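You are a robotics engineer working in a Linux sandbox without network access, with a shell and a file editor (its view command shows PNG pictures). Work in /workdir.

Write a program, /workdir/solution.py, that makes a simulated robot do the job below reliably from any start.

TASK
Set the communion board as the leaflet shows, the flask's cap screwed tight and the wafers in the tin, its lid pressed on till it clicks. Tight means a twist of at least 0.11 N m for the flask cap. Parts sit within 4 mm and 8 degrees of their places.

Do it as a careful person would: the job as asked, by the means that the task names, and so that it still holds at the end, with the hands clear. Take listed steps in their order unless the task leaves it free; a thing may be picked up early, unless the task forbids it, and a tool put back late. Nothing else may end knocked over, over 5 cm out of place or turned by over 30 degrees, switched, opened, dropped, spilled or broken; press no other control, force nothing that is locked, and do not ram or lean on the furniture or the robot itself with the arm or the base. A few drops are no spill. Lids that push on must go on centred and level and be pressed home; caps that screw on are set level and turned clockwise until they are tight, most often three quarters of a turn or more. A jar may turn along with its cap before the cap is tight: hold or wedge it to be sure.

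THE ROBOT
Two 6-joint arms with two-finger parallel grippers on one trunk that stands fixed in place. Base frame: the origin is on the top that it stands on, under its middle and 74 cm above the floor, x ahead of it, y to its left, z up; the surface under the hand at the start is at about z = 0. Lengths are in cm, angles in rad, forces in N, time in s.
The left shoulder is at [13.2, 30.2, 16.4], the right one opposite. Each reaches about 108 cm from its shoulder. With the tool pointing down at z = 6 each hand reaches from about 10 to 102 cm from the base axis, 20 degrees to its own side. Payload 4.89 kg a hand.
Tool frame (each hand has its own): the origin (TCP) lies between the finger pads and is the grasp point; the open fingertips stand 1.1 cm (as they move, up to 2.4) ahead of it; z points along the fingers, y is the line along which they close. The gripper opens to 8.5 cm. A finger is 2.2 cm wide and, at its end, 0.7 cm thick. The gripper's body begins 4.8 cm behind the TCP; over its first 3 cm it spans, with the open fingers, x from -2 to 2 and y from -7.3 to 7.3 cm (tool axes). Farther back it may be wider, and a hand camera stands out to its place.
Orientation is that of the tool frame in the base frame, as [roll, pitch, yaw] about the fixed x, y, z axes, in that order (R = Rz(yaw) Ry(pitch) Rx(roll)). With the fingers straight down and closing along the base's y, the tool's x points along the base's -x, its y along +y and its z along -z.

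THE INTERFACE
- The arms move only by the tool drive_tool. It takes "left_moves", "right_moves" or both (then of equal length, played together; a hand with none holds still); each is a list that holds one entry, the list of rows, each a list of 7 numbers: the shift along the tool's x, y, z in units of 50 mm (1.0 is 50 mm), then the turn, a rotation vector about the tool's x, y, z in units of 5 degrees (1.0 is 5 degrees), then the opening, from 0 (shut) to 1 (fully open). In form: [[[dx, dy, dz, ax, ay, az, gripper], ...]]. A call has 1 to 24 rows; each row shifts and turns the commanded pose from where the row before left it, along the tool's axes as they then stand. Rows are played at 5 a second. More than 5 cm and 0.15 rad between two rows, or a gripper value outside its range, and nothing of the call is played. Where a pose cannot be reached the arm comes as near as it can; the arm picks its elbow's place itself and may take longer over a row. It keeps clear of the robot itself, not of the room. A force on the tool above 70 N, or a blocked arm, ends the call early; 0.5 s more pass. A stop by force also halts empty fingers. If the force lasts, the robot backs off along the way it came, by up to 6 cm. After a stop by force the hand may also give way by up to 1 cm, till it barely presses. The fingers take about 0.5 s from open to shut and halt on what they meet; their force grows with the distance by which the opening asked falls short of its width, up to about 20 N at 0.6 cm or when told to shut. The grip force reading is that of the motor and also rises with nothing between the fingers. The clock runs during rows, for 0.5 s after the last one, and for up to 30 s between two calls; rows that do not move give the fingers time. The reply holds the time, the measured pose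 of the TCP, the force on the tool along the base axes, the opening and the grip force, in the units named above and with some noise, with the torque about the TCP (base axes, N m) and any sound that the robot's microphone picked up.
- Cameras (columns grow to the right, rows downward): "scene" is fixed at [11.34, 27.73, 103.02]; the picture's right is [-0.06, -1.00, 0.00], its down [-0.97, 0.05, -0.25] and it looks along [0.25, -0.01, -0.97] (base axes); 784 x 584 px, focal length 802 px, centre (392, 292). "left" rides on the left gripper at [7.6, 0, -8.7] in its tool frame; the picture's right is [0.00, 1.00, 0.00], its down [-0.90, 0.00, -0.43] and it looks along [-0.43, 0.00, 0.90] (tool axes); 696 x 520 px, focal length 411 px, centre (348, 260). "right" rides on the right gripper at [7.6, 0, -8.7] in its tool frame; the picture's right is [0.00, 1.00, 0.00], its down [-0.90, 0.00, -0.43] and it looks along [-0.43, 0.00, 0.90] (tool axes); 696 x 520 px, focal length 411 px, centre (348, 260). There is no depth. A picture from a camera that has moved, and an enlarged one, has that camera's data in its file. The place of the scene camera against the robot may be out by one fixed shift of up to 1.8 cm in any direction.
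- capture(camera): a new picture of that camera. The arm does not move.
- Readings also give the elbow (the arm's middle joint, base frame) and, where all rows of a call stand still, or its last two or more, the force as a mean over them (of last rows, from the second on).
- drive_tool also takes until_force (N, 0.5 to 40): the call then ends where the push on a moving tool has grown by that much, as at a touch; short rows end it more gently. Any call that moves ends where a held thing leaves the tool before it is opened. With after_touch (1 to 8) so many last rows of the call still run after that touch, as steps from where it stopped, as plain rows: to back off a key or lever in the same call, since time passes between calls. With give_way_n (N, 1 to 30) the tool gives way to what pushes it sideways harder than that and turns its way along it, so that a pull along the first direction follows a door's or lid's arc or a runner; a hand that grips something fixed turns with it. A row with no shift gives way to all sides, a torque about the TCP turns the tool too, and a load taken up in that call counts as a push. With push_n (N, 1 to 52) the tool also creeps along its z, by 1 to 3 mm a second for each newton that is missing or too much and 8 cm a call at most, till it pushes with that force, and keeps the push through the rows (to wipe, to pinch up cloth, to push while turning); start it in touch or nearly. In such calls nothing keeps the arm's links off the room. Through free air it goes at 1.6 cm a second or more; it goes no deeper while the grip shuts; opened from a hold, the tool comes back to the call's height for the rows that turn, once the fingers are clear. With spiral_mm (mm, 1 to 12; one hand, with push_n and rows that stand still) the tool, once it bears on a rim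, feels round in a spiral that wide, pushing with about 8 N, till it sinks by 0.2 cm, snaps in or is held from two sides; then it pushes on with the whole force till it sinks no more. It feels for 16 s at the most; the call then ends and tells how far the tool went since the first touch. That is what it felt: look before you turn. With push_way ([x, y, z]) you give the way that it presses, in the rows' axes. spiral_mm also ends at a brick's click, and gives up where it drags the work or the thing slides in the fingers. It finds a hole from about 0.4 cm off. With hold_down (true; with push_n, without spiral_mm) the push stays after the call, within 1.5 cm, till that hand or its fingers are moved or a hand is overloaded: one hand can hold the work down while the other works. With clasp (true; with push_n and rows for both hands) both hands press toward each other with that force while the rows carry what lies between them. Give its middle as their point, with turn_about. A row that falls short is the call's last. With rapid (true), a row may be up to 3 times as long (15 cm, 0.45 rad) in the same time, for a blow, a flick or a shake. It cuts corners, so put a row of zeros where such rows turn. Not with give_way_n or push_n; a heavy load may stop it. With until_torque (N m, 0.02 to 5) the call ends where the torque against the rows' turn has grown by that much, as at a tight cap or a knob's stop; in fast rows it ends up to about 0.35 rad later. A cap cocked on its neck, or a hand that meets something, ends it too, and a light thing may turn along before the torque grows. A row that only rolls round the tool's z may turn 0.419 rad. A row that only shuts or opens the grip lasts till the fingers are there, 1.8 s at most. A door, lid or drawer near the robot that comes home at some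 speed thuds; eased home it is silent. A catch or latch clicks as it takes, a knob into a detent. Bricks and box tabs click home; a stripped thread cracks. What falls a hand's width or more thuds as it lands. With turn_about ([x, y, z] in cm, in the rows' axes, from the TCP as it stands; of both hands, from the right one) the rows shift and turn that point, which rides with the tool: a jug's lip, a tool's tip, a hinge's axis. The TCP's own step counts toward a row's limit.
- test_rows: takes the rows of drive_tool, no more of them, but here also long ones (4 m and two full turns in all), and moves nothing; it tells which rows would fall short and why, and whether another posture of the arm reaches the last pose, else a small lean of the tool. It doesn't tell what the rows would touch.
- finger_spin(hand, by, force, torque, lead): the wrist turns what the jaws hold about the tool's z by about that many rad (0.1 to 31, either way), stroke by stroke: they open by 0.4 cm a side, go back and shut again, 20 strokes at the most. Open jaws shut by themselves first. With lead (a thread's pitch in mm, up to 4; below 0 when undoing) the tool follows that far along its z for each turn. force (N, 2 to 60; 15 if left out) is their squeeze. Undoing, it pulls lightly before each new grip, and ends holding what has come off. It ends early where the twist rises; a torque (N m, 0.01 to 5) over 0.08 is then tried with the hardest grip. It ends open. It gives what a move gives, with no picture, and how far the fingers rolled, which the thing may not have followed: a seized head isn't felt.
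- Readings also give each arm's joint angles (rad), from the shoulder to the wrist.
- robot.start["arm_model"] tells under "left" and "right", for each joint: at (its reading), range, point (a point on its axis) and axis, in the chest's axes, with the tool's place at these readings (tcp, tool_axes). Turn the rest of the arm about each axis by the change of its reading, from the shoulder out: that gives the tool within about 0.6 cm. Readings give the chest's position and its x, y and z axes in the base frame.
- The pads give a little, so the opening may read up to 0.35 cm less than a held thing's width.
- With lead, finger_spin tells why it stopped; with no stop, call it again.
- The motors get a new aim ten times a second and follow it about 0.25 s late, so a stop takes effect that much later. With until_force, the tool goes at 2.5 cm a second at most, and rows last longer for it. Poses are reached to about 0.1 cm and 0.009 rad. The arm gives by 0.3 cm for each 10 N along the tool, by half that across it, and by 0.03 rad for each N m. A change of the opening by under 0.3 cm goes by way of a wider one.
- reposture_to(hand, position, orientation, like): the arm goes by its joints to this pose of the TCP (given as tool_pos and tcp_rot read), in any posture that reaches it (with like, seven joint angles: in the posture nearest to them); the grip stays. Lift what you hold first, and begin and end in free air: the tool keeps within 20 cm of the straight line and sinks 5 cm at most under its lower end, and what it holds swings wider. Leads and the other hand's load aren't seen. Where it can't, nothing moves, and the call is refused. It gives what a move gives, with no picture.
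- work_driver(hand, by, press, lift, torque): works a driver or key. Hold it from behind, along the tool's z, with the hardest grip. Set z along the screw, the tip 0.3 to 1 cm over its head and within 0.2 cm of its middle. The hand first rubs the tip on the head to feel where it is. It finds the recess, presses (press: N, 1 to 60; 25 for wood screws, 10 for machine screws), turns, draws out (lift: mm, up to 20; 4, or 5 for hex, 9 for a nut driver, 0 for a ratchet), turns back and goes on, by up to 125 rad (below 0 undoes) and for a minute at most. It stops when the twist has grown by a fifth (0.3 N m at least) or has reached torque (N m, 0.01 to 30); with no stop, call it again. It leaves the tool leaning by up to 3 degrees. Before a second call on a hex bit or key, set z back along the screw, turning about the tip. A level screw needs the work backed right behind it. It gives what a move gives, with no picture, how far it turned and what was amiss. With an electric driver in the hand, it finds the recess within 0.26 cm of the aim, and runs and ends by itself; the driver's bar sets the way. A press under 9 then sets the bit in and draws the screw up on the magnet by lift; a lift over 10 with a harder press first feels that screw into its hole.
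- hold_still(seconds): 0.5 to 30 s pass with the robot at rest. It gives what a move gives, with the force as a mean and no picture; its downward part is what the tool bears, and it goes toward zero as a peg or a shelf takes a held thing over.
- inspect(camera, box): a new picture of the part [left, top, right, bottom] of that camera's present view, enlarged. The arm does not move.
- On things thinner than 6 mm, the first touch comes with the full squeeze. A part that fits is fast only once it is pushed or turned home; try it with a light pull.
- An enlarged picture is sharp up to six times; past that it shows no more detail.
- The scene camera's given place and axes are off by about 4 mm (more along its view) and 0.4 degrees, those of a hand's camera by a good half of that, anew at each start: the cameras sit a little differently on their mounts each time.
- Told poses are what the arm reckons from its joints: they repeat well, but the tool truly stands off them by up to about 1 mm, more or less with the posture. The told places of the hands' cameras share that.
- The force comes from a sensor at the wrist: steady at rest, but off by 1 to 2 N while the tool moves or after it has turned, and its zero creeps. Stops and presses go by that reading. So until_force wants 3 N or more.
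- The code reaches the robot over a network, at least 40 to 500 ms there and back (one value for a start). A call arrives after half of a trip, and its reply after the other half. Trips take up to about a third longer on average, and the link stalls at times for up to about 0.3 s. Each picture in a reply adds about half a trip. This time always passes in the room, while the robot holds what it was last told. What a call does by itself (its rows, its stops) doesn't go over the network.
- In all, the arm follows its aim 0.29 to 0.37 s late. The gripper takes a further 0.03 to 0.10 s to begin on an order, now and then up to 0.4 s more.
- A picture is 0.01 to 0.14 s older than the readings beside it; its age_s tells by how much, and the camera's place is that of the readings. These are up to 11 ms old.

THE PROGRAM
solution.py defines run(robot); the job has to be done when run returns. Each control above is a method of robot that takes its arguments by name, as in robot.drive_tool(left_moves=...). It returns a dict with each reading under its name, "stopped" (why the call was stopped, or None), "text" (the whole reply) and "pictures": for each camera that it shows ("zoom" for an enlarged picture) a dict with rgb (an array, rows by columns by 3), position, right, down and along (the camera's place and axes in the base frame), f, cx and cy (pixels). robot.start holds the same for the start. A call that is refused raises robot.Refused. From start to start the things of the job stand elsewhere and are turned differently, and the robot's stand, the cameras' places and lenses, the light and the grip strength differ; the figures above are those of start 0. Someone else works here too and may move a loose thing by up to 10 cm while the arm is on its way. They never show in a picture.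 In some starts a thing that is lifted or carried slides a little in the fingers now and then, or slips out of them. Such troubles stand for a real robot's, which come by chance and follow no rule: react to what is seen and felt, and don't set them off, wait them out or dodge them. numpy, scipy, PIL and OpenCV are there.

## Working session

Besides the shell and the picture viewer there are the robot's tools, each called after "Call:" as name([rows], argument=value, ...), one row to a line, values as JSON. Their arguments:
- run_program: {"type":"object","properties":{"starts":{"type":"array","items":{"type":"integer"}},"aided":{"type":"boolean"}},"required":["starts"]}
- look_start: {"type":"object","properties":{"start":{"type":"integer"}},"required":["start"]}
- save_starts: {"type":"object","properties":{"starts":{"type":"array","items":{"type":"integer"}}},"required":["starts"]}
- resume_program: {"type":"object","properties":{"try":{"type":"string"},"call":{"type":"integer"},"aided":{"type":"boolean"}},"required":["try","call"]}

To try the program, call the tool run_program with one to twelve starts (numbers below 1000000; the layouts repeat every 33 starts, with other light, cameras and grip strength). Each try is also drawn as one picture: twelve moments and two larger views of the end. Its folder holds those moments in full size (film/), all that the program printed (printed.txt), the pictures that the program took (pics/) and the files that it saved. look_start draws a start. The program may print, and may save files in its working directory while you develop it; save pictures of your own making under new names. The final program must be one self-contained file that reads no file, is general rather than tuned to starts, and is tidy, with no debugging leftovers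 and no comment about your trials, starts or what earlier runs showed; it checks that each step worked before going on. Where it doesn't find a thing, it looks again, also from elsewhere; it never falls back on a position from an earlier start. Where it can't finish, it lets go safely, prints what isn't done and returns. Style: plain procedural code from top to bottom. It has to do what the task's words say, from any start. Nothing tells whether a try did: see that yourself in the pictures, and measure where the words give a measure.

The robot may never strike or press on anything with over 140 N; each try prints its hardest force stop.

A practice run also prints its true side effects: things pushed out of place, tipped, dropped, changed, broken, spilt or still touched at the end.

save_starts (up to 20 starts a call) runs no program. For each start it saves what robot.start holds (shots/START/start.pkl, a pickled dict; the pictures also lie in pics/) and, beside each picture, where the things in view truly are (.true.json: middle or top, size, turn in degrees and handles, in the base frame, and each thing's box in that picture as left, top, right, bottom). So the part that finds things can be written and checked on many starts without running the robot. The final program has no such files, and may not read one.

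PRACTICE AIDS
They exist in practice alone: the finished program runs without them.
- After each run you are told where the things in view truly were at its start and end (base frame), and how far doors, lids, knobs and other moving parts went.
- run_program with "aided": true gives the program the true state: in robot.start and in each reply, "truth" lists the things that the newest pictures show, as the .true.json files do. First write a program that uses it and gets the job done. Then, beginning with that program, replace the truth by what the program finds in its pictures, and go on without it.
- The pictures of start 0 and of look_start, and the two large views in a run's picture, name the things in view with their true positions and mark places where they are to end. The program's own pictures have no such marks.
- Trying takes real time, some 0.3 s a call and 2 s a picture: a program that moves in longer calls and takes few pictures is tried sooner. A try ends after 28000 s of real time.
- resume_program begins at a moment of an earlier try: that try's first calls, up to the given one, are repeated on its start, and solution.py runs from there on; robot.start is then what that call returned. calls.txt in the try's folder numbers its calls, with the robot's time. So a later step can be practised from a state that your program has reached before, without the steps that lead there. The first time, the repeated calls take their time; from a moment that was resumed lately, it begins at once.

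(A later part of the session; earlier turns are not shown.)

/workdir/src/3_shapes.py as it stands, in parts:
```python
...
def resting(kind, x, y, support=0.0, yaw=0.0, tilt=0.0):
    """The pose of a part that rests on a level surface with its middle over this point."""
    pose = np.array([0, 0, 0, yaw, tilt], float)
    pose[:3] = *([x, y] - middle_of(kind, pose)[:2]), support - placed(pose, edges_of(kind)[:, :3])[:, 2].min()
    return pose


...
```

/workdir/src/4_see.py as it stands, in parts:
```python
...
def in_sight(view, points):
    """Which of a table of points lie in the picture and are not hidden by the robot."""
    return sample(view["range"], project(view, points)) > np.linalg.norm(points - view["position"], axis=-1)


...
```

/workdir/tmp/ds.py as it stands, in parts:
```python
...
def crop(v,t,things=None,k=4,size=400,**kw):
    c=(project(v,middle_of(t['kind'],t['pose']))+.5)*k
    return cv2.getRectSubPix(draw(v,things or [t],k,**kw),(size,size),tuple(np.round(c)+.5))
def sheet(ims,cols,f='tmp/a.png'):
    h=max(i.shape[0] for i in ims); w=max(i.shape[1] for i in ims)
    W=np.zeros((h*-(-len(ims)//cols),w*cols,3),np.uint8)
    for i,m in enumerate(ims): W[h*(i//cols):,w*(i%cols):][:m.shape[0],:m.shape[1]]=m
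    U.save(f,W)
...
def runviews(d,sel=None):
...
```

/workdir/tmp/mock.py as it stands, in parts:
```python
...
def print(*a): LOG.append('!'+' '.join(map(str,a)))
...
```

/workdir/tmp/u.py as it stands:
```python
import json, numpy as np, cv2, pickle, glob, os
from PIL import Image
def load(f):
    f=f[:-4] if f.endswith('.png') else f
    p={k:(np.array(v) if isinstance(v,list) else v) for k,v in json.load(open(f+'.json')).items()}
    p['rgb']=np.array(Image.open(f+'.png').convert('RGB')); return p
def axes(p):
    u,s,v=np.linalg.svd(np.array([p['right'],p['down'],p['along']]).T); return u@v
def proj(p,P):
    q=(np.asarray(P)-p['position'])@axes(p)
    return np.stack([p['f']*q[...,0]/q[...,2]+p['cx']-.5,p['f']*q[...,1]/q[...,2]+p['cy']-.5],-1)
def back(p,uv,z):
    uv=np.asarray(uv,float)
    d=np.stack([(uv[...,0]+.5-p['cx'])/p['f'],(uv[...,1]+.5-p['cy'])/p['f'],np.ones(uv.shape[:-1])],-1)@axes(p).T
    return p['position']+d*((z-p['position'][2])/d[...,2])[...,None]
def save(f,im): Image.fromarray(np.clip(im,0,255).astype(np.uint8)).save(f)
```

Call:
run_program(starts=[2013,2018,2019,2020,2021,2022,2025,2027,2028,2029,2030,2031])

```text
start 2013: the program ran to its end; ended at 665 s after 447 calls; force stops 0; side effects: none; picture: runs/042_start2013/film.png
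truly, at the start (base frame, cm): communion board middle [30.6, 14.3, 1.2], turned -90.0 degrees; communion cup middle [40.6, 32.3, 1.9], turned 28.0 degrees; communion cup middle [43.1, 15.0, 1.9], turned 11.0 degrees; communion cup middle [43.1, 25.2, 1.9], turned 177.0 degrees; communion cup middle [48.5, 9.3, 1.9], turned -108.0 degrees; juice flask middle [18.3, 16.6, 3.9], turned 123.0 degrees; bread tin middle [10.0, 24.3, 1.5], turned 25.0 degrees; wafer pack middle [48.6, 23.7, 1.7], turned 170.0 degrees; footed plate middle [39.6, 53.4, 1.7], turned 134.0 degrees; brass cross middle [42.5, 45.8, 5.3], turned 171.0 degrees; flask cap middle [40.4, 39.2, 0.8], turned -156.0 degrees; tin lid middle [30.7, 36.4, 0.9], turned 15.0 degrees; bible stand leaflet middle [45.4, 81.0, 13.3], turned -90.0 degrees; notched side middle [24.1, 88.0, 7.6], turned -90.0 degrees; ink cartridge middle [41.5, -7.2, 5.0], turned -90.0 degrees; notched side middle [24.1, 94.0, 7.6], turned -90.0 degrees
truly, at the end (base frame, cm): communion board middle [30.6, 14.3, 1.2], turned -90.0 degrees; communion cup middle [26.3, 22.6, 2.7], turned 45.0 degrees; communion cup middle [26.4, 17.1, 2.7], turned 9.0 degrees; communion cup middle [26.4, 11.5, 2.7], turned 148.0 degrees; communion cup middle [26.4, 5.9, 2.7], turned -164.0 degrees; juice flask middle [33.5, 23.6, 4.7], turned 107.0 degrees; bread tin middle [33.6, 5.5, 2.3], turned -110.0 degrees; footed plate middle [33.5, 12.7, 2.5], turned 104.0 degrees; brass cross middle [33.5, 18.5, 6.1], turned -90.0 degrees; flask cap middle [33.5, 23.6, 8.2], turned 71.0 degrees; tin lid middle [33.6, 5.5, 4.1], turned -1.0 degrees
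The board is set.

start 2018: the program ran to its end; ended at 697 s after 450 calls; force stops 0; side effects: none; picture: runs/042_start2018/film.png
truly, at the start (base frame, cm): communion board middle [28.8, 14.3, 1.2], turned -88.0 degrees; communion cup middle [45.9, 28.8, 1.9], turned -22.0 degrees; communion cup middle [39.6, 24.1, 1.9], turned -159.0 degrees; communion cup middle [42.2, 18.6, 1.9], turned -81.0 degrees; communion cup middle [44.6, 5.1, 1.9], turned 171.0 degrees; juice flask middle [14.5, 23.1, 3.9], turned -3.0 degrees; bread tin middle [31.5, 49.8, 1.5], turned 0.0 degrees; wafer pack middle [34.9, 42.9, 1.7], turned 172.0 degrees; footed plate middle [42.5, 52.6, 1.7], turned -28.0 degrees; brass cross middle [31.9, 36.3, 5.3], turned 117.0 degrees; flask cap middle [25.7, 35.3, 0.8], turned -150.0 degrees; tin lid middle [17.5, 34.1, 0.9], turned 4.0 degrees; bible stand leaflet middle [45.4, 81.0, 13.3], turned -90.0 degrees; notched side middle [24.1, 88.0, 7.6], turned -90.0 degrees; notched side middle [24.1, 94.0, 7.6], turned -90.0 degrees; ink cartridge middle [41.5, -7.2, 5.0], turned -90.0 degrees
truly, at the end (base frame, cm): communion board middle [28.8, 14.3, 1.2], turned -88.0 degrees; communion cup middle [24.8, 5.7, 2.7], turned -66.0 degrees; communion cup middle [24.5, 17.0, 2.7], turned -126.0 degrees; communion cup middle [24.3, 22.6, 2.7], turned -168.0 degrees; communion cup middle [24.7, 11.4, 2.7], turned -174.0 degrees; juice flask middle [31.5, 23.7, 4.7], turned -52.0 degrees; bread tin middle [32.1, 5.7, 2.3], turned -150.0 degrees; footed plate middle [31.8, 12.8, 2.5], turned -55.0 degrees; brass cross middle [31.6, 18.6, 6.1], turned 92.0 degrees; flask cap middle [31.5, 23.7, 8.2], turned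 109.0 degrees; tin lid middle [32.1, 5.7, 4.1], turned 155.0 degrees
Setback: the wafers is not where it was.
The board is set.

start 2019: the program ran to its end; ended at 1532 s after 669 calls; force stops 0; side effects: none; picture: runs/042_start2019/film.png
truly, at the start (base frame, cm): communion board middle [30.0, 19.5, 1.2], turned -90.0 degrees; communion cup middle [22.1, 36.0, 1.9], turned 78.0 degrees; communion cup middle [37.3, 37.9, 1.9], turned 58.0 degrees; communion cup middle [41.9, 5.7, 1.9], turned 109.0 degrees; communion cup middle [43.7, 11.5, 1.9], turned 40.0 degrees; juice flask middle [43.9, 18.3, 3.9], turned 74.0 degrees; bread tin middle [29.1, 40.7, 1.5], turned 44.0 degrees; wafer pack middle [35.2, 48.3, 1.7], turned 66.0 degrees; footed plate middle [43.7, 48.2, 1.7], turned -82.0 degrees; brass cross middle [48.2, 29.3, 5.3], turned 88.0 degrees; flask cap middle [16.4, 18.3, 0.8], turned 7.0 degrees; tin lid middle [42.0, 27.7, 0.9], turned -126.0 degrees; ink cartridge middle [41.5, -2.2, 5.0], turned -90.0 degrees; ink cartridge middle [41.5, -7.8, 5.0], turned -90.0 degrees; cartridge block middle [41.5, -5.0, 1.4], turned -90.0 degrees; marker leaflet middle [61.9, -13.0, 13.3], turned -90.0 degrees
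truly, at the end (base frame, cm): communion board middle [30.0, 19.5, 1.2], turned -90.0 degrees; communion cup middle [25.8, 11.0, 2.7], turned 78.0 degrees; communion cup middle [25.8, 27.9, 2.7], turned -35.0 degrees; communion cup middle [25.9, 16.8, 2.7], turned 94.0 degrees; communion cup middle [25.8, 22.3, 2.7], turned 70.0 degrees; juice flask middle [33.0, 28.8, 4.7], turned -4.0 degrees; bread tin middle [33.0, 10.8, 2.3], turned -1.0 degrees; footed plate middle [33.0, 18.0, 2.5], turned -86.0 degrees; brass cross middle [33.0, 23.7, 6.1], turned 90.0 degrees; flask cap middle [33.0, 28.8, 8.2], turned -172.0 degrees; tin lid middle [33.0, 10.8, 4.1], turned 129.0 degrees
Setback: the plate slipped out of the fingers.
Setback: no hand can get at the plate.
Setback: the plate is not where it was.
The board is set.

start 2020: the program ran to its end; ended at 4471 s after 1071 calls; force stops 0; side effects: none; picture: runs/042_start2020/film.png
truly, at the start (base frame, cm): communion board middle [25.5, 18.7, 1.2], turned -91.0 degrees; communion cup middle [36.8, 15.6, 1.9], turned -164.0 degrees; communion cup middle [36.7, 27.2, 1.9], turned 179.0 degrees; communion cup middle [37.8, 6.1, 1.9], turned -147.0 degrees; communion cup middle [42.9, 15.7, 1.9], turned 19.0 degrees; juice flask middle [35.2, 50.0, 3.9], turned -148.0 degrees; bread tin middle [18.4, 40.4, 1.5], turned -82.0 degrees; wafer pack middle [40.5, 40.4, 1.7], turned -73.0 degrees; footed plate middle [33.8, 58.6, 1.7], turned -108.0 degrees; brass cross middle [27.7, 38.0, 5.3], turned -75.0 degrees; flask cap middle [13.3, 24.0, 0.8], turned -96.0 degrees; tin lid middle [26.9, 49.0, 0.9], turned 44.0 degrees; notched side middle [19.1, 93.0, 7.6], turned -90.0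 degrees; oak plinth middle [16.5, 74.0, 2.2], turned -90.0 degrees; ink cartridge middle [36.5, -2.2, 5.0], turned -90.0 degrees; notched side middle [19.1, 99.0, 7.6], turned -90.0 degrees
truly, at the end (base frame, cm): communion board middle [25.5, 18.7, 1.2], turned -91.0 degrees; communion cup middle [21.4, 27.2, 2.7], turned -150.0 degrees; communion cup middle [21.3, 21.5, 2.7], turned -121.0 degrees; communion cup middle [21.3, 15.9, 2.7], turned -133.0 degrees; communion cup middle [2.6, 12.6, 1.4], turned 90.0 degrees; juice flask middle [28.7, 27.9, 4.7], turned 33.0 degrees; bread tin middle [28.4, 9.9, 2.3], turned 4.0 degrees; footed plate middle [28.5, 17.0, 2.5], turned 130.0 degrees; brass cross middle [28.6, 22.8, 6.1], turned -91.0 degrees; flask cap middle [28.7, 27.9, 8.2], turned 69.0 degrees; tin lid middle [28.4, 9.9, 4.1], turned -108.0 degrees
Setback: the flask does not sit properly in the fingers.
Setback: the flask has shifted.
Setback: the lid slipped out of the fingers.
Setback: the cup slipped out of the fingers.
Setback: the cup slipped out of the fingers.
Setback: the cup slipped out of the fingers.
Setback: not found: cup.
Setback: not found: cup.
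Setback: not found: cup.
Setback: not found: cup.
Not done: cup.

start 2021: the program ran to its end; ended at 934 s after 559 calls; force stops 0; side effects: none; picture: runs/042_start2021/film.png
truly, at the start (base frame, cm): communion board middle [21.6, 20.0, 1.2], turned 1.0 degrees; communion cup middle [47.7, 30.2, 1.9], turned -125.0 degrees; communion cup middle [39.4, 7.5, 1.9], turned -156.0 degrees; communion cup middle [41.1, 13.6, 1.9], turned 41.0 degrees; juice flask middle [36.4, 32.6, 3.9], turned 172.0 degrees; bread tin middle [18.8, 34.3, 1.5], turned -46.0 degrees; footed plate middle [40.6, 56.9, 1.7], turned 113.0 degrees; brass cross middle [43.5, 37.2, 5.3], turned 4.0 degrees; flask cap middle [39.3, 19.1, 0.8], turned -170.0 degrees; tin lid middle [31.5, 43.9, 0.9], turned -40.0 degrees; bible stand leaflet middle [45.4, 86.0, 13.3], turned -90.0 degrees; notched side middle [24.1, 93.0, 7.6], turned -90.0 degrees; notched side middle [24.1, 99.0, 7.6], turned -90.0 degrees; ink cartridge middle [41.5, -2.2, 5.0], turned -90.0 degrees; parts block middle [24.0, 99.5, 0.9], turned -90.0 degrees; ink cartridge middle [41.5, -7.8, 5.0], turned -90.0 degrees
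truly, at the end (base frame, cm): communion board middle [21.6, 20.0, 1.2], turned 1.0 degrees; communion cup middle [13.3, 15.7, 2.7], turned -19.0 degrees; communion cup middle [24.4, 15.9, 2.7], turned -155.0 degrees; communion cup middle [30.0, 16.0, 2.7], turned -154.0 degrees; communion cup middle [18.9, 15.7, 2.7], turned -3.0 degrees; juice flask middle [12.3, 22.8, 4.7], turned 80.0 degrees; bread tin middle [30.4, 23.2, 2.3], turned -150.0 degrees; footed plate middle [23.1, 23.0, 2.5], turned 69.0 degrees; brass cross middle [17.4, 22.9, 6.1], turned 1.0 degrees; flask cap middle [12.3, 22.8, 8.2], turned 69.0 degrees; tin lid middle [30.4, 23.2, 4.1], turned 5.0 degrees
The board is set.

start 2022: the program ran to its end; ended at 703 s after 445 calls; force stops 0; side effects: none; picture: runs/042_start2022/film.png
truly, at the start (base frame, cm): communion board middle [21.9, 13.9, 1.2], turned 17.0 degrees; communion cup middle [37.2, 38.1, 1.9], turned 72.0 degrees; communion cup middle [45.5, 15.7, 1.9], turned 156.0 degrees; communion cup middle [42.4, 2.2, 1.9], turned 56.0 degrees; communion cup middle [29.9, 28.2, 1.9], turned -178.0 degrees; juice flask middle [44.8, 28.6, 3.9], turned -12.0 degrees; bread tin middle [29.4, 51.0, 1.5], turned -33.0 degrees; wafer pack middle [36.8, 30.5, 1.7], turned -32.0 degrees; footed plate middle [29.6, 38.8, 1.7], turned -159.0 degrees; brass cross middle [42.3, 9.1, 5.3], turned -112.0 degrees; flask cap middle [44.5, 49.8, 0.8], turned 164.0 degrees; tin lid middle [18.0, 30.3, 0.9], turned 152.0 degrees; bible stand leaflet middle [45.3, 81.0, 13.3], turned -90.0 degrees; ink cartridge middle [41.5, -7.2, 5.0], turned -90.0 degrees; notched side middle [24.1, 88.0, 7.6], turned -90.0 degrees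; notched side middle [24.1, 94.0, 7.6], turned -90.0 degrees
truly, at the end (base frame, cm): communion board middle [21.9, 13.9, 1.2], turned 17.0 degrees; communion cup middle [25.8, 10.7, 2.7], turned 72.0 degrees; communion cup middle [20.5, 9.1, 2.7], turned 123.0 degrees; communion cup middle [31.1, 12.3, 2.7], turned 87.0 degrees; communion cup middle [15.2, 7.3, 2.7], turned -163.0 degrees; juice flask middle [12.3, 13.9, 4.7], turned 59.0 degrees; bread tin middle [29.5, 19.4, 2.3], turned 31.0 degrees; footed plate middle [22.6, 17.2, 2.5], turned -158.0 degrees; brass cross middle [17.0, 15.5, 6.1], turned 17.0 degrees; flask cap middle [12.3, 13.9, 8.2], turned -85.0 degrees; tin lid middle [29.5, 19.4, 4.1], turned 80.0 degrees
Setback: the cup is not where it was.
The board is set.

start 2025: the program ran to its end; ended at 684 s after 462 calls; force stops 0; side effects: none; picture: runs/042_start2025/film.png
truly, at the start (base frame, cm): communion board middle [19.5, 9.7, 1.2], turned 113.0 degrees; communion cup middle [35.9, 38.2, 1.9], turned -44.0 degrees; communion cup middle [35.9, 11.8, 1.9], turned -103.0 degrees; communion cup middle [40.7, 5.7, 1.9], turned -143.0 degrees; juice flask middle [29.1, 35.2, 3.9], turned 105.0 degrees; bread tin middle [20.2, 43.1, 1.5], turned 134.0 degrees; wafer pack middle [11.5, 31.4, 1.7], turned -39.0 degrees; footed plate middle [41.7, 46.7, 1.7], turned -159.0 degrees; brass cross middle [31.4, 27.6, 5.3], turned 136.0 degrees; flask cap middle [40.9, 18.0, 0.8], turned -144.0 degrees; tin lid middle [19.3, 31.3, 0.9], turned 173.0 degrees; marker leaflet middle [56.9, -23.0, 13.3], turned -90.0 degrees; bible stand leaflet middle [40.4, 76.0, 13.3], turned -90.0 degrees; marker cap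 middle [40.5, -27.0, 1.7], turned 90.0 degrees; marker cap middle [40.5, -33.0, 1.7], turned 90.0 degrees; notched side middle [19.1, 83.0, 7.6], turned -90.0 degrees
truly, at the end (base frame, cm): communion board middle [19.5, 9.7, 1.2], turned 113.0 degrees; communion cup middle [20.0, 19.0, 2.7], turned -163.0 degrees; communion cup middle [26.7, 3.5, 2.7], turned -143.0 degrees; communion cup middle [24.4, 8.7, 2.7], turned -143.0 degrees; communion cup middle [22.3, 13.8, 2.7], turned -31.0 degrees; juice flask middle [20.4, 0.1, 4.7], turned 174.0 degrees; bread tin middle [13.4, 16.6, 2.3], turned 112.0 degrees; footed plate middle [16.1, 9.9, 2.5], turned -105.0 degrees; brass cross middle [18.4, 4.6, 6.1], turned 113.0 degrees; flask cap middle [20.4, 0.1, 8.2], turned -133.0 degrees; tin lid middle [13.4, 16.6, 4.1], turned 165.0 degrees
The board is set.

start 2027: the program ran to its end; ended at 803 s after 475 calls; force stops 0; side effects: none; picture: runs/042_start2027/film.png
truly, at the start (base frame, cm): communion board middle [20.4, 10.8, 1.2], turned 174.0 degrees; communion cup middle [46.5, 26.2, 1.9], turned -180.0 degrees; communion cup middle [23.2, 23.9, 1.9], turned -137.0 degrees; communion cup middle [44.0, 39.7, 1.9], turned -137.0 degrees; communion cup middle [42.6, 1.2, 1.9], turned -68.0 degrees; juice flask middle [41.1, 12.0, 3.9], turned 86.0 degrees; bread tin middle [33.7, 28.7, 1.5], turned 25.0 degrees; wafer pack middle [41.0, 28.1, 1.7], turned 178.0 degrees; footed plate middle [50.1, 52.5, 1.7], turned 16.0 degrees; brass cross middle [41.4, 49.4, 5.3], turned -75.0 degrees; flask cap middle [14.3, 34.0, 0.8], turned -135.0 degrees; tin lid middle [34.5, 40.9, 0.9], turned -32.0 degrees; ink cartridge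 middle [41.5, -7.2, 5.0], turned -90.0 degrees; bible stand leaflet middle [45.4, 81.0, 13.3], turned -90.0 degrees; notched side middle [24.1, 88.0, 7.6], turned -90.0 degrees; ink cartridge middle [41.5, -12.8, 5.0], turned -90.0 degrees
truly, at the end (base frame, cm): communion board middle [20.2, 10.8, 1.2], turned 174.0 degrees; communion cup middle [23.3, 14.7, 2.7], turned -139.0 degrees; communion cup middle [12.2, 15.8, 2.7], turned -157.0 degrees; communion cup middle [28.9, 14.2, 2.7], turned -128.0 degrees; communion cup middle [17.7, 15.2, 2.7], turned -72.0 degrees; juice flask middle [29.1, 7.0, 4.7], turned -68.0 degrees; footed plate middle [18.3, 8.0, 2.5], turned -112.0 degrees; brass cross middle [24.0, 7.5, 6.1], turned -6.0 degrees; flask cap middle [29.1, 7.0, 8.2], turned 2.0 degrees; tin lid middle [11.1, 8.7, 4.1], turned -23.0 degrees
The board is set.

start 2028: the program ran to its end; ended at 849 s after 466 calls; force stops 0; side effects: none; picture: runs/042_start2028/film.png
truly, at the start (base frame, cm): communion board middle [19.7, 11.0, 1.2], turned 13.0 degrees; communion cup middle [38.4, 6.5, 1.9], turned -66.0 degrees; communion cup middle [45.0, 8.1, 1.9], turned -134.0 degrees; communion cup middle [40.7, -4.2, 1.9], turned 81.0 degrees; juice flask middle [30.4, 26.2, 3.9], turned -27.0 degrees; bread tin middle [52.1, 48.3, 1.5], turned -147.0 degrees; footed plate middle [37.9, 35.4, 1.7], turned 161.0 degrees; brass cross middle [38.3, 19.6, 5.3], turned -172.0 degrees; flask cap middle [41.7, 45.7, 0.8], turned 1.0 degrees; tin lid middle [28.9, 34.8, 0.9], turned -100.0 degrees; notched side middle [24.1, 83.0, 7.6], turned -90.0 degrees; bible stand leaflet middle [45.4, 76.0, 13.3], turned -90.0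 degrees; notched side middle [24.1, 89.0, 7.6], turned -90.0 degrees; communion leaflet middle [61.9, 20.5, 13.3], turned -90.0 degrees; ink cartridge middle [41.5, -12.2, 5.0], turned -90.0 degrees; parts block middle [24.0, 89.5, 0.9], turned -90.0 degrees
truly, at the end (base frame, cm): communion board middle [19.7, 11.0, 1.2], turned 13.0 degrees; communion cup middle [28.8, 8.8, 2.7], turned -129.0 degrees; communion cup middle [12.5, 4.9, 2.7], turned 112.0 degrees; communion cup middle [18.0, 6.1, 2.7], turned -105.0 degrees; communion cup middle [23.3, 7.5, 2.7], turned 154.0 degrees; juice flask middle [10.1, 11.7, 4.7], turned -35.0 degrees; bread tin middle [27.5, 15.9, 2.3], turned 167.0 degrees; footed plate middle [20.6, 14.2, 2.5], turned 161.0 degrees; brass cross middle [14.9, 12.9, 6.1], turned -167.0 degrees; flask cap middle [10.1, 11.7, 8.2], turned -2.0 degrees; tin lid middle [27.5, 15.9, 4.1], turned -102.0 degrees
Setback: the cup is not where it was.
The board is set.

start 2029: the program ran to its end; ended at 856 s after 506 calls; force stops 0; side effects: none; picture: runs/042_start2029/film.png
truly, at the start (base frame, cm): communion board middle [16.4, 17.6, 1.2], turned -95.0 degrees; communion cup middle [33.0, 11.8, 1.9], turned 102.0 degrees; communion cup middle [45.9, 37.2, 1.9], turned -146.0 degrees; communion cup middle [41.9, 18.5, 1.9], turned 22.0 degrees; communion cup middle [32.3, 18.6, 1.9], turned 49.0 degrees; juice flask middle [23.3, 34.9, 3.9], turned -27.0 degrees; bread tin middle [20.5, 47.8, 1.5], turned -156.0 degrees; wafer pack middle [33.4, 35.6, 1.7], turned 90.0 degrees; footed plate middle [36.9, 27.1, 1.7], turned 7.0 degrees; brass cross middle [38.7, 9.0, 5.3], turned -83.0 degrees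; flask cap middle [28.8, 2.4, 0.8], turned 122.0 degrees; tin lid middle [37.0, 53.3, 0.9], turned 176.0 degrees; bible stand leaflet middle [45.4, 81.0, 13.3], turned -90.0 degrees; notched side middle [24.1, 88.0, 7.6], turned -90.0 degrees; ink cartridge middle [41.5, -7.2, 5.0], turned -90.0 degrees; notched side middle [24.1, 94.0, 7.6], turned -90.0 degrees
truly, at the end (base frame, cm): communion board middle [16.3, 17.4, 1.2], turned -96.0 degrees; communion cup middle [12.5, 20.6, 2.7], turned 126.0 degrees; communion cup middle [11.2, 9.5, 2.7], turned 74.0 degrees; communion cup middle [11.8, 15.0, 2.7], turned 46.0 degrees; communion cup middle [13.0, 26.1, 2.7], turned 104.0 degrees; juice flask middle [20.2, 26.3, 4.7], turned 72.0 degrees; bread tin middle [18.4, 8.4, 2.3], turned 151.0 degrees; footed plate middle [19.0, 15.5, 2.5], turned 17.0 degrees; brass cross middle [19.7, 21.2, 6.1], turned 84.0 degrees; flask cap middle [20.2, 26.3, 8.2], turned -76.0 degrees; tin lid middle [18.4, 8.4, 4.1], turned 96.0 degrees
The board is set.

start 2030: the program ran to its end; ended at 755 s after 453 calls; force stops 0; side effects: none; picture: runs/042_start2030/film.png
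truly, at the start (base frame, cm): communion board middle [24.2, 17.2, 1.2], turned -105.0 degrees; communion cup middle [48.9, 22.8, 1.9], turned 12.0 degrees; communion cup middle [37.9, 16.8, 1.9], turned -89.0 degrees; communion cup middle [44.3, 3.7, 1.9], turned -4.0 degrees; communion cup middle [48.2, -6.1, 1.9], turned 123.0 degrees; juice flask middle [50.6, 50.4, 3.9], turned 178.0 degrees; bread tin middle [43.2, 45.2, 1.5], turned 155.0 degrees; wafer pack middle [44.7, 36.5, 1.7], turned -115.0 degrees; footed plate middle [42.0, 24.4, 1.7], turned 12.0 degrees; brass cross middle [43.9, 10.3, 5.3], turned 127.0 degrees; tin lid middle [32.2, 41.8, 0.9], turned -74.0 degrees; ink cartridge middle [41.5, -7.2, 5.0], turned -90.0 degrees; ink cartridge middle [41.5, -12.8, 5.0], turned -90.0 degrees; cartridge block middle [41.5, -10.0, 1.4], turned -90.0 degrees; filling stand middle [29.0, -9.0, 1.9], turned -90.0 degrees; communion leaflet middle [61.9, 25.5, 13.3], turned -90.0 degrees
truly, at the end (base frame, cm): communion board middle [24.2, 17.2, 1.2], turned -105.0 degrees; communion cup middle [19.4, 15.6, 2.7], turned 55.0 degrees; communion cup middle [22.4, 26.4, 2.7], turned -29.0 degrees; communion cup middle [20.9, 21.0, 2.7], turned 68.0 degrees; communion cup middle [18.0, 10.2, 2.7], turned 2.0 degrees; juice flask middle [29.5, 25.3, 4.7], turned 72.0 degrees; bread tin middle [24.8, 8.0, 2.3], turned -2.0 degrees; footed plate middle [26.7, 14.9, 2.5], turned -18.0 degrees; brass cross middle [28.2, 20.5, 6.1], turned -105.0 degrees; flask cap middle [29.5, 25.3, 8.2], turned 52.0 degrees; tin lid middle [24.8, 8.0, 4.1], turned -92.0 degrees
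Setback: the tin slipped out of the fingers.
The board is set.

start 2031: the program ran to its end; ended at 774 s after 472 calls; force stops 0; side effects: none; picture: runs/042_start2031/film.png
truly, at the start (base frame, cm): communion board middle [26.2, 13.6, 1.2], turned 83.0 degrees; communion cup middle [40.9, 42.0, 1.9], turned -5.0 degrees; communion cup middle [47.9, 29.7, 1.9], turned 20.0 degrees; communion cup middle [41.6, 14.0, 1.9], turned -159.0 degrees; communion cup middle [38.1, 0.2, 1.9], turned -25.0 degrees; juice flask middle [37.2, 51.4, 3.9], turned 53.0 degrees; bread tin middle [26.0, 42.2, 1.5], turned -74.0 degrees; wafer pack middle [48.4, 7.5, 1.7], turned 90.0 degrees; footed plate middle [30.0, 33.8, 1.7], turned -93.0 degrees; brass cross middle [14.7, 25.2, 5.3], turned -94.0 degrees; flask cap middle [20.6, 34.8, 0.8], turned -159.0 degrees; tin lid middle [45.8, 51.5, 0.9], turned -27.0 degrees; ink cartridge middle [41.5, -7.2, 5.0], turned -90.0 degrees; communion leaflet middle [61.9, 25.5, 13.3], turned -90.0 degrees; ink cartridge middle [41.5, -12.8, 5.0], turned -90.0 degrees; cartridge block middle [41.5, -10.0, 1.4], turned -90.0 degrees
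truly, at the end (base frame, cm): communion board middle [26.2, 13.6, 1.2], turned 83.0 degrees; communion cup middle [29.3, 4.8, 2.7], turned -26.0 degrees; communion cup middle [30.7, 15.8, 2.7], turned 73.0 degrees; communion cup middle [30.0, 10.4, 2.7], turned 179.0 degrees; communion cup middle [31.3, 21.4, 2.7], turned -48.0 degrees; juice flask middle [22.2, 4.9, 4.7], turned 33.0 degrees; bread tin middle [24.3, 22.7, 2.3], turned 98.0 degrees; footed plate middle [23.4, 15.6, 2.5], turned -100.0 degrees; brass cross middle [22.7, 9.8, 6.1], turned -97.0 degrees; flask cap middle [22.2, 4.9, 8.2], turned 16.0 degrees; tin lid middle [24.3, 22.7, 4.2], turned 72.0 degrees
Setback: the cap is not where it was.
The board is set.
```

```bash
cd /workdir; grep -v "cand\|landing\|{'until_force': 25}\|push_n" runs/042_start2020/log.txt | grep -n -B7 -A6 "SETBACK" | cut -c1-190 | head -150
```

```text
14-[53 104]   see flask [ 0.08  0.02  0.   -0.  ] 0.59/2.2 
15-[53 104]   see lid [ 0.07  0.12 -0.    0.  ] 0.84/2.2 
16-[53 104]   see wafers [ 0.04  0.07  0.   -0.  ] 0.77/2.2 
17-[53 104]   see plate [ 0.04  0.08  0.   -0.  ] 0.79/1.2 
18-[53 104]   see tin [ 0.07  0.05 -0.   -0.01] 0.40/0.6 
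19-[56 106]     l {'until_force': 6} [35.44, 49.99, 4.66] F [-0.7, -0.2, 0.5] Tz -0.01 g 5.12   
20-[61 114]   hold G flask [0.1  0.15 0.   0.   0.  ] 0.43 gap 3.52
21:[67 123] !! SETBACK the flask does not sit properly in the fingers
22-[72 136]   hold C flask [-0.09 -0.1  -2.7   0.    0.  ] 0.43 gap 3.48
23-[76 142]     l {'until_force': 4} [11.98, 16.05, 7.2] F [-0.4, -0.4, -0.2] Tz 0.0 g 3.48   
24-[82 155]   see board [ 0.02 -0.01 -0.01  0.  ] 0.80/1.9 
25-[82 155] == do_step ('flask', (-9.2, 3.0), 0.8, 2.4)
26-[82 155] plan 0.1s flask[11.97 15.99  0.   -2.75  0.  ] left cost 1.0 pick [11.97 15.99  4.71 -0.92  0.  ] park 0.00 
27-[85 159]   see flask [ 0.55 -0.56  0.    0.01] 0.58/2.2 
28-[85 159]   see board [ 0.04 -0.    0.02  0.  ] 0.74/0.7 
29-[85 159]   see cap [ 0.08  0.08  0.   -0.  ] 0.77/2.2 
30-[85 159]   see tin [0. 0. 0. 0.] 0.00/0.0 NO
31:[85 159] !! SETBACK the flask has shifted
32-[85 159] == do_step ('flask', (-9.2, 3.0), 0.8, 2.4)
33-[85 159] plan 0.1s flask[12.52 15.43  0.   -2.74  0.  ] left cost 0.9 pick [12.52 15.43  4.71 -0.91  0.  ] park 0.00 
34-[88 162]   see flask [-0.03  0.01 -0.   -0.  ] 0.60/2.2 
35-[88 162]   see board [0.01 0.   0.02 0.  ] 0.74/0.7 
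36-[88 162]   see cap [0.05 0.12 0.   0.01] 0.79/2.2 
37-[88 162]   see tin [0. 0. 0. 0.] 0.00/0.0 NO
--
93-[249 417] == do_step ('lid', (8.8, 3.0), 3.3, 3.8)
94-[249 417] plan 0.4s lid[27.04 48.94 -0.    0.01 -0.  ] right cost 3.7 pick [27.17 48.71  2.56  5.25  0.26] park 2.88 ASIDE
95-[252 423]   see lid [-0.03  0.05  0.    0.  ] 0.83/2.2 
96-[252 423]   see plate [-0.04  0.03  0.   -0.  ] 0.70/1.3 
97-[255 424]     r {'until_force': 6} [27.21, 48.71, 2.53] F [-0.4, 0.3, -0.5] Tz -0.01 g 6.8   
98-[258 429]   hold G lid [0.   0.05 0.   0.   0.  ] 0.78 gap 5.2
99-[264 437]     r {} [10.07, 19.8, 5.29] F [0.4, 0.5, 0.0] Tz 0.01 g 0.0 the held thing left the tool  
100:[264 440] !! SETBACK the lid slipped out of the fingers
101-[269 449]   see board [ 0.03 -0.01  0.02 -0.  ] 0.81/1.5 
102-[269 449]   see cap [ 0.02 -0.   -0.    0.  ] 0.79/1.4 
103-[269 449]   see wafers [-0.02  0.18  0.    0.  ] 0.86/0.7 
104-[269 449] == do_step ('lid', (8.8, 3.0), 3.3, 3.8)
105-[272 453] stock 1.7s 2 views lid[ 8.6  21.03 -0.    0.   -0.  ] missing []
106-[272 453] plan 0.1s lid[ 8.6  21.03 -0.    0.   -0.  ] right cost 1.9 pick [ 8.6  21.03  2.34  1.31  0.  ] park 2.88 
--
200-[500 756] == do_step ('cup', (8.4, -4.2), 0.8, 2.4)
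201-[500 756] plan 0.1s cup[43.07 15.69  0.   -0.   -0.  ] right cost 2.2 pick [43.07 15.69  4.6  -0.    0.  ] park 2.88 
202-[503 762]   see cup [-0.03 -0.05 -0.    0.01] 0.81/2.2 
203-[503 762]   see board [0. 0. 0. 0.] 0.00/0.0 NO
204-[506 763]     r {'until_force': 6} [43.06, 15.67, 4.61] F [0.3, -0.2, 0.2] Tz 0.0 g 4.75   
205-[511 770]   hold G cup [ 0.05 -0.05 -0.    0.    0.  ] 0.73 gap 3.12
206-[516 772]     r {} [34.8, 14.76, 14.09] F [-0.4, -0.2, 0.9] Tz -0.02 g 0.0 the held thing left the tool  
207:[516 775] !! SETBACK the cup slipped out of the fingers
208-[521 783]   see board [-0.03 -0.05 -0.02  0.  ] 0.72/1.3 
209-[521 783]   see cap [ 0.02 -0.02  0.    0.  ] 0.77/1.4 
210-[521 783]   see lid [ 0.07 -0.01 -0.   -0.01] 0.85/1.7 
211-[521 783]   see plate [ 0.07 -0.03  0.   -0.01] 0.85/1.4 
212-[521 783]   see cross [-0.01 -0.03 -0.   -0.01] 0.62/1.1 
213-[521 783]   see cup [-0.05  0.12  0.   -0.  ] 0.83/1.1 
--
232-[578 877]   hold C cup [ 0.   -0.05  0.    0.    0.  ] 0.74 gap 3.15
233-[582 881]     r {'until_force': 4} [-2.32, 14.78, 3.44] F [-0.7, 0.4, 0.4] Tz 0.08 g 3.15 touch  
234-[584 886] plan 0.2s cup[-4.   14.04  0.    0.39  0.  ] left cost 3.7 pick [-4.   14.04  4.6   4.84  0.  ] park 0.00 
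235-[593 907]   see cup [ 0.09  0.11 -0.   -0.  ] 0.73/2.2 
236-[596 908]     l {'until_force': 6} [-3.98, 14.16, 4.59] F [-0.5, -0.7, -0.2] Tz 0.01 g 4.8   
237-[601 915]   hold G cup [ 0.05  0.15 -0.    0.    0.  ] 0.67 gap 3.15
238-[605 917]     l {} [17.43, 11.08, 11.39] F [0.6, -1.2, -1.1] Tz 0.0 g 0.0 the held thing left the tool  
239:[605 921] !! SETBACK the cup slipped out of the fingers
240-[610 929]   see board [ 0.04  0.12 -0.   -0.  ] 0.74/1.2 
241-[610 929]   see cap [ 0.06  0.07 -0.    0.  ] 0.79/1.3 
242-[610 929]   see lid [ 0.    0.05 -0.    0.  ] 0.82/1.4 
243-[610 929]   see plate [ 0.07 -0.03  0.    0.  ] 0.85/1.3 
244-[610 929]   see cross [-0.01 -0.03 -0.    0.01] 0.38/1.2 
245-[610 929]   see cup [-0.07  0.04  0.   -0.  ] 0.86/1.3 
--
249-[613 932] stock 5.2s 2 views cup[12.91 13.34  1.19  3.64  1.47] missing []
250-[613 932] plan 2.5s cup[12.91 13.34  1.19  3.64  1.47] left cost 1.9 pick [ 9.62 11.57  2.65  3.64  0.  ] park 0.00 ASIDE
251-[616 946]   see cup [-0.03  0.02 -0.   -0.  ] 0.43/2.2 
252-[616 946]   see board [ 0.02 -0.02 -0.   -0.  ] 0.14/0.0 NO
253-[619 948]     l {'until_force': 6} [9.65, 11.59, 2.6] F [0.5, 0.3, -0.3] Tz 0.01 g 4.85   
254-[624 955]   hold G cup [-0.    0.05  0.    0.    0.  ] 0.60 gap 3.12
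255-[627 957]     l {} [1.49, 14.99, 6.04] F [-0.1, -0.3, -0.3] Tz -0.01 g 0.0 the held thing left the tool  
256:[627 960] !! SETBACK the cup slipped out of the fingers
257-[633 973]   see board [ 0.04 -0.02 -0.    0.  ] 0.77/1.3 
258-[633 973]   see cap [ 0.05  0.08 -0.    0.  ] 0.79/1.3 
259-[633 973]   see lid [ 0.02  0.04 -0.   -0.  ] 0.83/1.4 
260-[633 973]   see plate [ 0.06 -0.02  0.    0.  ] 0.85/1.3 
261-[633 973]   see cross [-0.01 -0.02 -0.    0.01] 0.38/1.2 
262-[633 973]   see cup [-0.05  0.02  0.    0.  ] 0.86/1.3 
--
304-[790 2067] stock 28.7s 13 views missing ['cup']
305-[793 2099] stock 29.6s 13 views missing ['cup']
306-[796 2132] stock 39.5s 13 views missing ['cup']
307-[799 2165] stock 36.9s 13 views missing ['cup']
308-[802 2198] stock 32.9s 13 views missing ['cup']
309-[805 2232] stock 31.5s 13 views missing ['cup']
310-[808 2267] stock 37.4s 13 views missing ['cup']
311:[808 2267] !! SETBACK not found: cup
312-[808 2267] == do_step ('cup', (8.4, -4.2), 0.8, 2.4)
313-[814 2303] stock 50.0s 13 views missing ['cup']
314-[817 2336] stock 45.9s 13 views missing ['cup']
315-[817 2336]   route right [34.  42.  28.   2.6 -0.2] None 0.0s
316-[820 2369] stock 53.9s 13 views missing ['cup']
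317-[820 2369]   route left [40.99 35.42 64.    0.2   0.  ] None 0.0s
--
327-[871 2762] stock 37.9s 13 views missing ['cup']
328-[874 2795] stock 39.7s 13 views missing ['cup']
329-[877 2829] stock 42.5s 13 views missing ['cup']
330-[880 2862] stock 35.8s 13 views missing ['cup']
331-[883 2895] stock 42.4s 13 views missing ['cup']
332-[886 2929] stock 39.7s 13 views missing ['cup']
333-[889 2964] stock 48.4s 13 views missing ['cup']
334:[889 2964] !! SETBACK not found: cup
335-[889 2964] == do_step ('cup', (8.4, -4.2), 0.8, 2.4)
336-[895 3000] stock 56.2s 13 views missing ['cup']
337-[898 3032] stock 49.9s 13 views missing ['cup']
338-[898 3032]   route right [34.  42.  28.   2.6 -0.2] None 0.0s
339-[901 3066] stock 41.5s 13 views missing ['cup']
340-[901 3066]   route left [40.99 35.42 64.    0.2   0.  ] None 0.0s
--
350-[952 3459] stock 30.9s 13 views missing ['cup']
351-[955 3492] stock 33.2s 13 views missing ['cup']
352-[958 3525] stock 29.8s 13 views missing ['cup']
353-[961 3558] stock 33.6s 13 views missing ['cup']
354-[964 3591] stock 31.6s 13 views missing ['cup']
355-[967 3626] stock 34.1s 13 views missing ['cup']
356-[970 3660] stock 38.4s 13 views missing ['cup']
357:[970 3660] !! SETBACK not found: cup
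358-[970 3660] == do_step ('cup', (8.4, -4.2), 0.8, 2.4)
359-[976 3698] stock 15.7s 13 views missing ['cup']
360-[980 3720] stock 14.9s 13 views missing ['cup']
361-[984 3746] stock 16.4s 13 views missing ['cup']
362-[988 3772] stock 49.6s 13 views missing ['cup']
363-[991 3804] stock 51.2s 13 views missing ['cup']
--
376-[1045 4227] stock 31.6s 13 views missing ['cup']
377-[1048 4260] stock 33.0s 13 views missing ['cup']
378-[1051 4294] stock 40.9s 13 views missing ['cup']
379-[1054 4327] stock 31.3s 13 views missing ['cup']
380-[1057 4360] stock 33.5s 13 views missing ['cup']
381-[1060 4394] stock 34.3s 13 views missing ['cup']
382-[1063 4429] stock 43.5s 13 views missing ['cup']
383:[1063 4429] !! SETBACK not found: cup
384-[1063 4429] == check_board
385-[1069 4465]   see board [-0.07 -0.08 -0.02 -0.  ] 0.72/1.2 
386-[1069 4465]   see cap [ 0.01 -0.02  0.    0.  ] 0.79/1.4 
387-[1069 4465]   see lid [0.09 0.07 0.   0.  ] 0.85/1.7 
388-[1069 4465]   see plate [ 0.06 -0.03  0.   -0.01] 0.85/1.4 
389-[1069 4465]   see cross [-0.02 -0.04  0.   -0.01] 0.63/1.1 
```

View /workdir/runs/042_start2020/film.png

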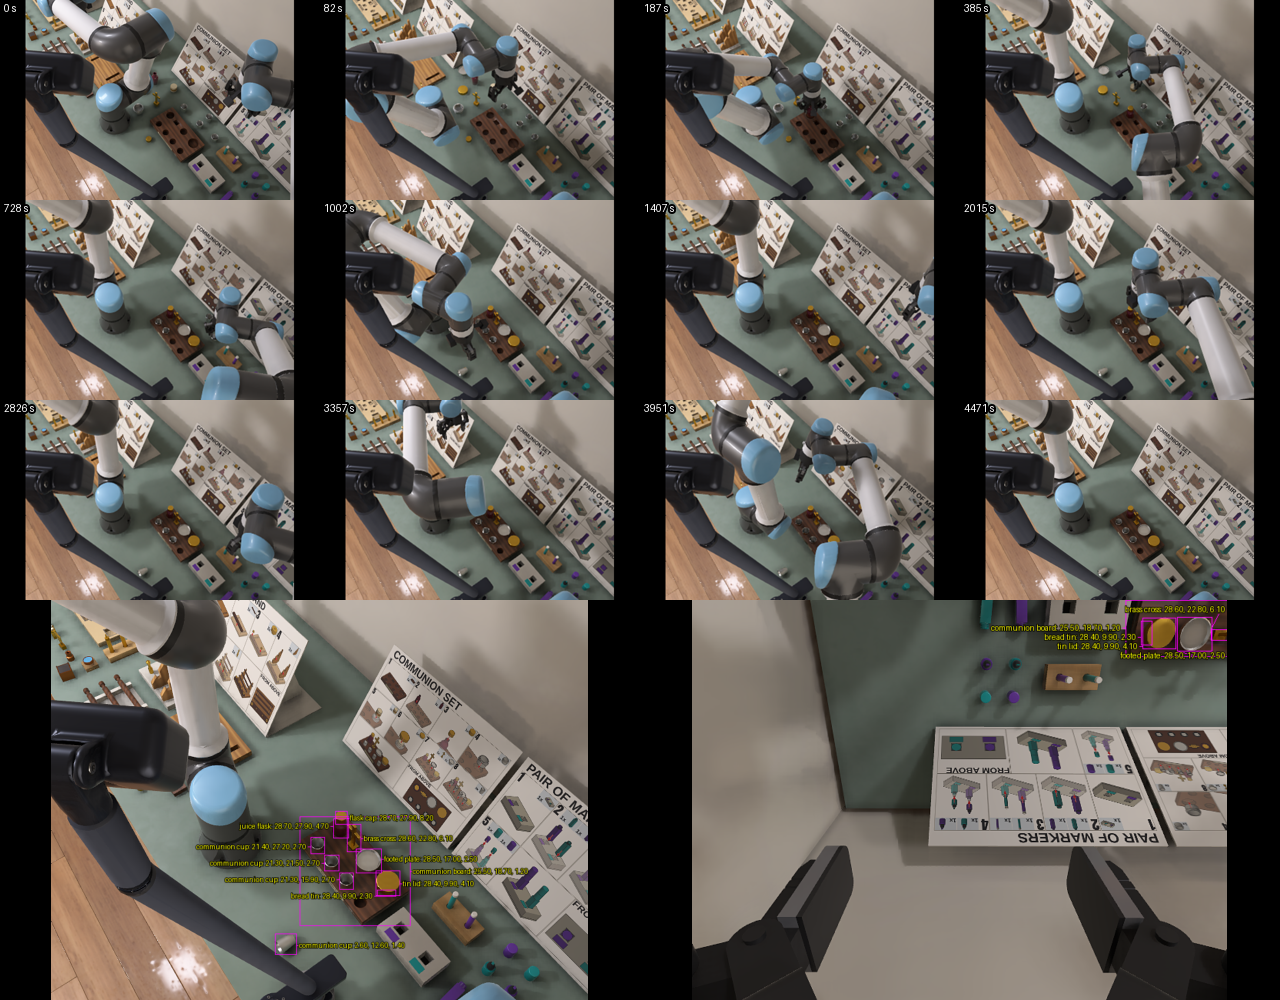

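```bash
cd /workdir && grep -n "" runs/042_start2020/log.txt | sed -n '/\[633 973\] ==/,+16p' | cut -c1-220; sed -n '/\[521 783\] ==/,/\[584/p' runs/042_start2020/log.txt | cut -c1-200; cat > tmp/q.py <<'E'
exec(open('tmp/ds.py').read())
V=runviews('runs/042_start2020',lambda p:628<=p['call']<=660)
ims=[]
t=dict(kind='cup',pose=resting('cup',2.6,12.6,0,0,1.466))
for v in V:
    print(v['call'],v['position'],in_sight(v,np.array([[[2.6,12.6,1.4]]])))
    if in_sight(v,np.array([[[2.6,12.6,1.4]]]))[0,0]:
        ims.append(crop(v,t,things=[dict(kind='cap',pose=np.ones(5)*99)],k=3,size=300))
        m=dict(v,rgb=np.dstack([v['silver'],v['table'],v['cream']])*255)
        ims.append(crop(m,t,things=[dict(kind='cap',pose=np.ones(5)*99)],k=3,size=300))
sheet(ims,4)
E
python3 tmp/q.py
```

```text
463:[633 973] == do_step ('cup', (8.4, -4.2), 0.8, 2.4)
464:[636 977]    cand cup 0.00 0.71/2.7(21,27) 0.63/3.5(21,22) 0.61/3.5(21,16) 0.30/1.5(3,12) 0.29/2.0(24,-0) 0.27/0.7(8,-8)
465:[636 977]    cand cup 1.47 0.38/3.5(23,21) 0.38/0.3(6,-9) 0.37/3.7(19,16) 0.36/1.6(5,13) 0.34/0.3(-7,-7) 0.34/3.0(19,27)
466:[636 977] stock 3.2s 2 views missing ['cup']
467:[640 987]    cand cup 0.00 0.61/3.7(21,22) 0.57/3.7(21,27) 0.47/4.8(21,16) 0.28/2.1(24,-0) 0.27/3.1(2,12) 0.27/0.7(8,-8)
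468:[640 987]    cand cup 1.47 0.42/3.3(5,13) 0.38/0.3(6,-9) 0.35/4.3(23,21) 0.35/5.1(19,16) 0.34/0.3(-7,-7) 0.31/3.8(21,26)
469:[640 987] stock 3.8s 3 views missing ['cup']
470:[644 1002]    cand cup 0.00 0.61/3.7(21,22) 0.57/3.7(21,27) 0.47/4.8(21,16) 0.38/0.6(5,-2) 0.28/2.1(24,-0) 0.26/1.3(24,-8)
471:[644 1002]    cand cup 1.47 0.50/0.5(5,-5) 0.44/4.9(5,13) 0.41/0.9(6,-7) 0.35/4.3(23,21) 0.35/5.1(19,16) 0.34/0.3(-7,-7)
472:[644 1002] stock 5.1s 4 views missing ['cup']
473:[652 1028]    cand cup 0.00 0.56/4.8(21,22) 0.53/4.8(22,27) 0.48/5.9(22,16) 0.37/0.6(5,-2) 0.29/2.0(24,0) 0.29/1.2(5,-6)
474:[652 1028]    cand cup 1.47 0.49/0.5(5,-5) 0.45/0.4(32,65) 0.44/0.8(5,-7) 0.43/0.1(43,54) 0.37/5.5(5,13) 0.29/0.3(-7,-7)
475:[652 1028] stock 13.1s 5 views missing ['cup']
476:[655 1044]    cand cup 0.00 0.51/5.9(21,22) 0.48/6.0(22,16) 0.48/5.9(22,27) 0.37/0.6(5,-2) 0.29/2.0(24,0) 0.29/1.2(5,-6)
477:[655 1044]    cand cup 1.47 0.49/0.5(5,-5) 0.44/0.8(5,-7) 0.37/5.5(5,13) 0.30/2.0(27,-1) 0.29/0.3(-7,-7) 0.29/6.1(23,16)
478:[655 1044] stock 16.0s 6 views missing ['cup']
479:[655 1044]   route right [34.  42.  28.   2.6 -0.2] None 0.0s
[521 783] == do_step ('cup', (8.4, -4.2), 0.8, 2.4)
[524 786]    cand cup 0.00 0.72/3.9(22,16) 0.63/3.6(22,21) 0.60/3.2(22,26) 0.37/4.0(28,15) 0.29/2.5(44,19) 0.19/1.0(47,27)
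[524 786]    cand cup 1.47 0.38/4.1(28,14) 0.34/3.6(22,24) 0.32/4.0(23,16) 0.30/3.8(23,22) 0.27/2.8(42,18) 0.23/2.9(21,31)
[524 786] stock 3.0s 2 views missing ['cup']
[528 796]    cand cup 0.00 0.56/5.1(22,16) 0.45/4.8(22,21) 0.42/4.3(22,26) 0.33/5.4(29,16) 0.27/1.1(24,0) 0.27/4.0(44,19)
[528 796]    cand cup 1.47 0.49/4.4(42,18) 0.38/0.9(20,-4) 0.34/5.8(30,14) 0.30/5.1(23,22) 0.30/1.1(24,1) 0.29/4.8(22,24)
[528 796] stock 5.1s 3 views cup[42.27 17.61  1.19  0.75  1.47] missing []
[528 796] plan 3.0s cup[42.27 17.61  1.19  0.75  1.47] right cost 5.1 pick [43.11 18.38  2.85  0.75 -0.26] park 2.88 ASIDE
[532 812]   see cup [-0.03  0.04 -0.   -0.01] 0.59/2.2 
[532 812]   see board [-0.05  0.01  0.   -0.02] 0.00/0.0 NO
[535 814]     r {'until_force': 6} [43.1, 18.39, 2.86] F [-0.2, -0.7, -0.3] Tz 0.01 g 4.85   
[536 817]     r {'until_force': 25} [43.04, 18.45, 2.88] F [0.5, -0.5, 0.0] Tz 0.01 g 4.85   
[537 818]     r {'until_force': 25} [43.12, 18.39, 2.76] F [-0.1, 0.6, 0.1] Tz -0.02 g 4.85   
[538 819]     r {'until_force': 25} [43.09, 18.4, 2.87] F [0.5, 0.1, 0.0] Tz 0.01 g 4.85   
[540 821]   hold G cup [ 0.  -0.1  0.   0.   0. ] 0.66 gap 2.95
[547 833]   hold C cup [-0.11  0.1  -0.02  0.    0.  ] 0.59 gap 2.95
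[548 833]     r {'until_force': 25} [12.69, 17.97, 4.04] F [-0.1, 0.1, -0.7] Tz 0.0 g 2.95   
[549 835]     r {'until_force': 25} [12.68, 17.99, 4.11] F [-0.3, 0.2, -0.2] Tz 0.0 g 2.95   
[550 836]     r {'until_force': 25} [12.63, 18.03, 4.1] F [0.1, -0.4, -0.4] Tz -0.01 g 2.95   
[551 837]   hold C cup [-0.  0.  0.  0.  0.] 0.46 gap 2.95
[552 837]     r {'until_force': 25} [12.63, 18.04, 3.49] F [0.2, 0.4, 0.0] Tz 0.02 g 2.95   
[553 838]     r {'until_force': 25} [12.71, 17.96, 3.5] F [-0.5, -0.2, -0.4] Tz -0.01 g 2.95   
[554 840]     r {'until_force': 25} [12.64, 18.04, 3.48] F [0.3, -0.1, -0.5] Tz 0.01 g 2.95   
[554 841]   landing [12.66 18.    2.9   3.14 -0.26]
[555 841]     r {'until_force': 4} [12.69, 17.97, 2.82] F [0.0, 0.3, 2.8] Tz 0.01 g 2.95   
[557 846] plan 1.7s cup[13.93 17.97  1.19  3.14  1.47] right cost 19.6 pick [10.62 17.97  3.3   6.29 -0.26] park 2.88 ASIDE
[561 857]   see cup [ 0.16  0.26 -0.   -0.04] 0.71/2.2 
[564 859]     r {'until_force': 6} [10.79, 18.38, 3.34] F [-0.5, 0.0, 0.0] Tz 0.01 g 4.8   
[565 861]     r {'until_force': 25} [10.77, 18.39, 3.23] F [0.1, 0.1, -0.6] Tz 0.0 g 4.8   
[566 862]     r {'until_force': 25} [10.86, 18.31, 3.31] F [-0.2, -0.2, 0.2] Tz -0.01 g 4.8   
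[567 863]     r {'until_force': 25} [10.77, 18.36, 3.34] F [0.3, 0.4, 0.1] Tz -0.02 g 4.8   
[569 866]   hold G cup [-0.  0.  0.  0.  0.] 0.75 gap 3.15
[574 873]   hold C cup [0. 0. 0. 0. 0.] 0.80 gap 3.15
[575 873]     r {'until_force': 25} [-2.28, 14.7, 4.72] F [0.4, -0.5, -0.5] Tz -0.08 g 3.15   
[576 875]     r {'until_force': 25} [-2.36, 14.77, 4.72] F [0.6, -0.1, 0.1] Tz -0.04 g 3.15   
[577 876]     r {'until_force': 25} [-2.33, 14.64, 4.71] F [-0.5, 0.9, -0.6] Tz 0.14 g 3.15   
[578 877]   hold C cup [ 0.   -0.05  0.    0.    0.  ] 0.74 gap 3.15
[579 877]     r {'until_force': 25} [-2.35, 14.73, 4.17] F [0.2, -1.0, 0.2] Tz -0.13 g 3.15   
[580 879]     r {'until_force': 25} [-2.34, 14.74, 4.14] F [0.1, 0.4, -0.5] Tz 0.05 g 3.15   
[581 880]     r {'until_force': 25} [-2.35, 14.74, 4.15] F [0.3, -0.1, -0.2] Tz -0.03 g 3.15   
[581 881]   landing [-2.34 14.74  3.53  0.39  1.2 ]
[582 881]     r {'until_force': 4} [-2.32, 14.78, 3.44] F [-0.7, 0.4, 0.4] Tz 0.08 g 3.15 touch  
[584 886] plan 0.2s cup[-4.   14.04  0.    0.39  0.  ] left cost 3.7 pick [-4.   14.04  4.6   4.84  0.  ] park 0.00 
633 [19.022 21.521 28.681] [[False]]
636 [ 1.448 19.488 32.683] [[ True]]
640 [ 0.863 10.277 32.652] [[ True]]
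644 [12.05  12.193 32.711] [[ True]]
652 [30.591 18.839 39.897] [[ True]]
655 [35.969 28.391 38.68 ] [[False]]
658 [16.174 10.459 39.997] [[ True]]
```

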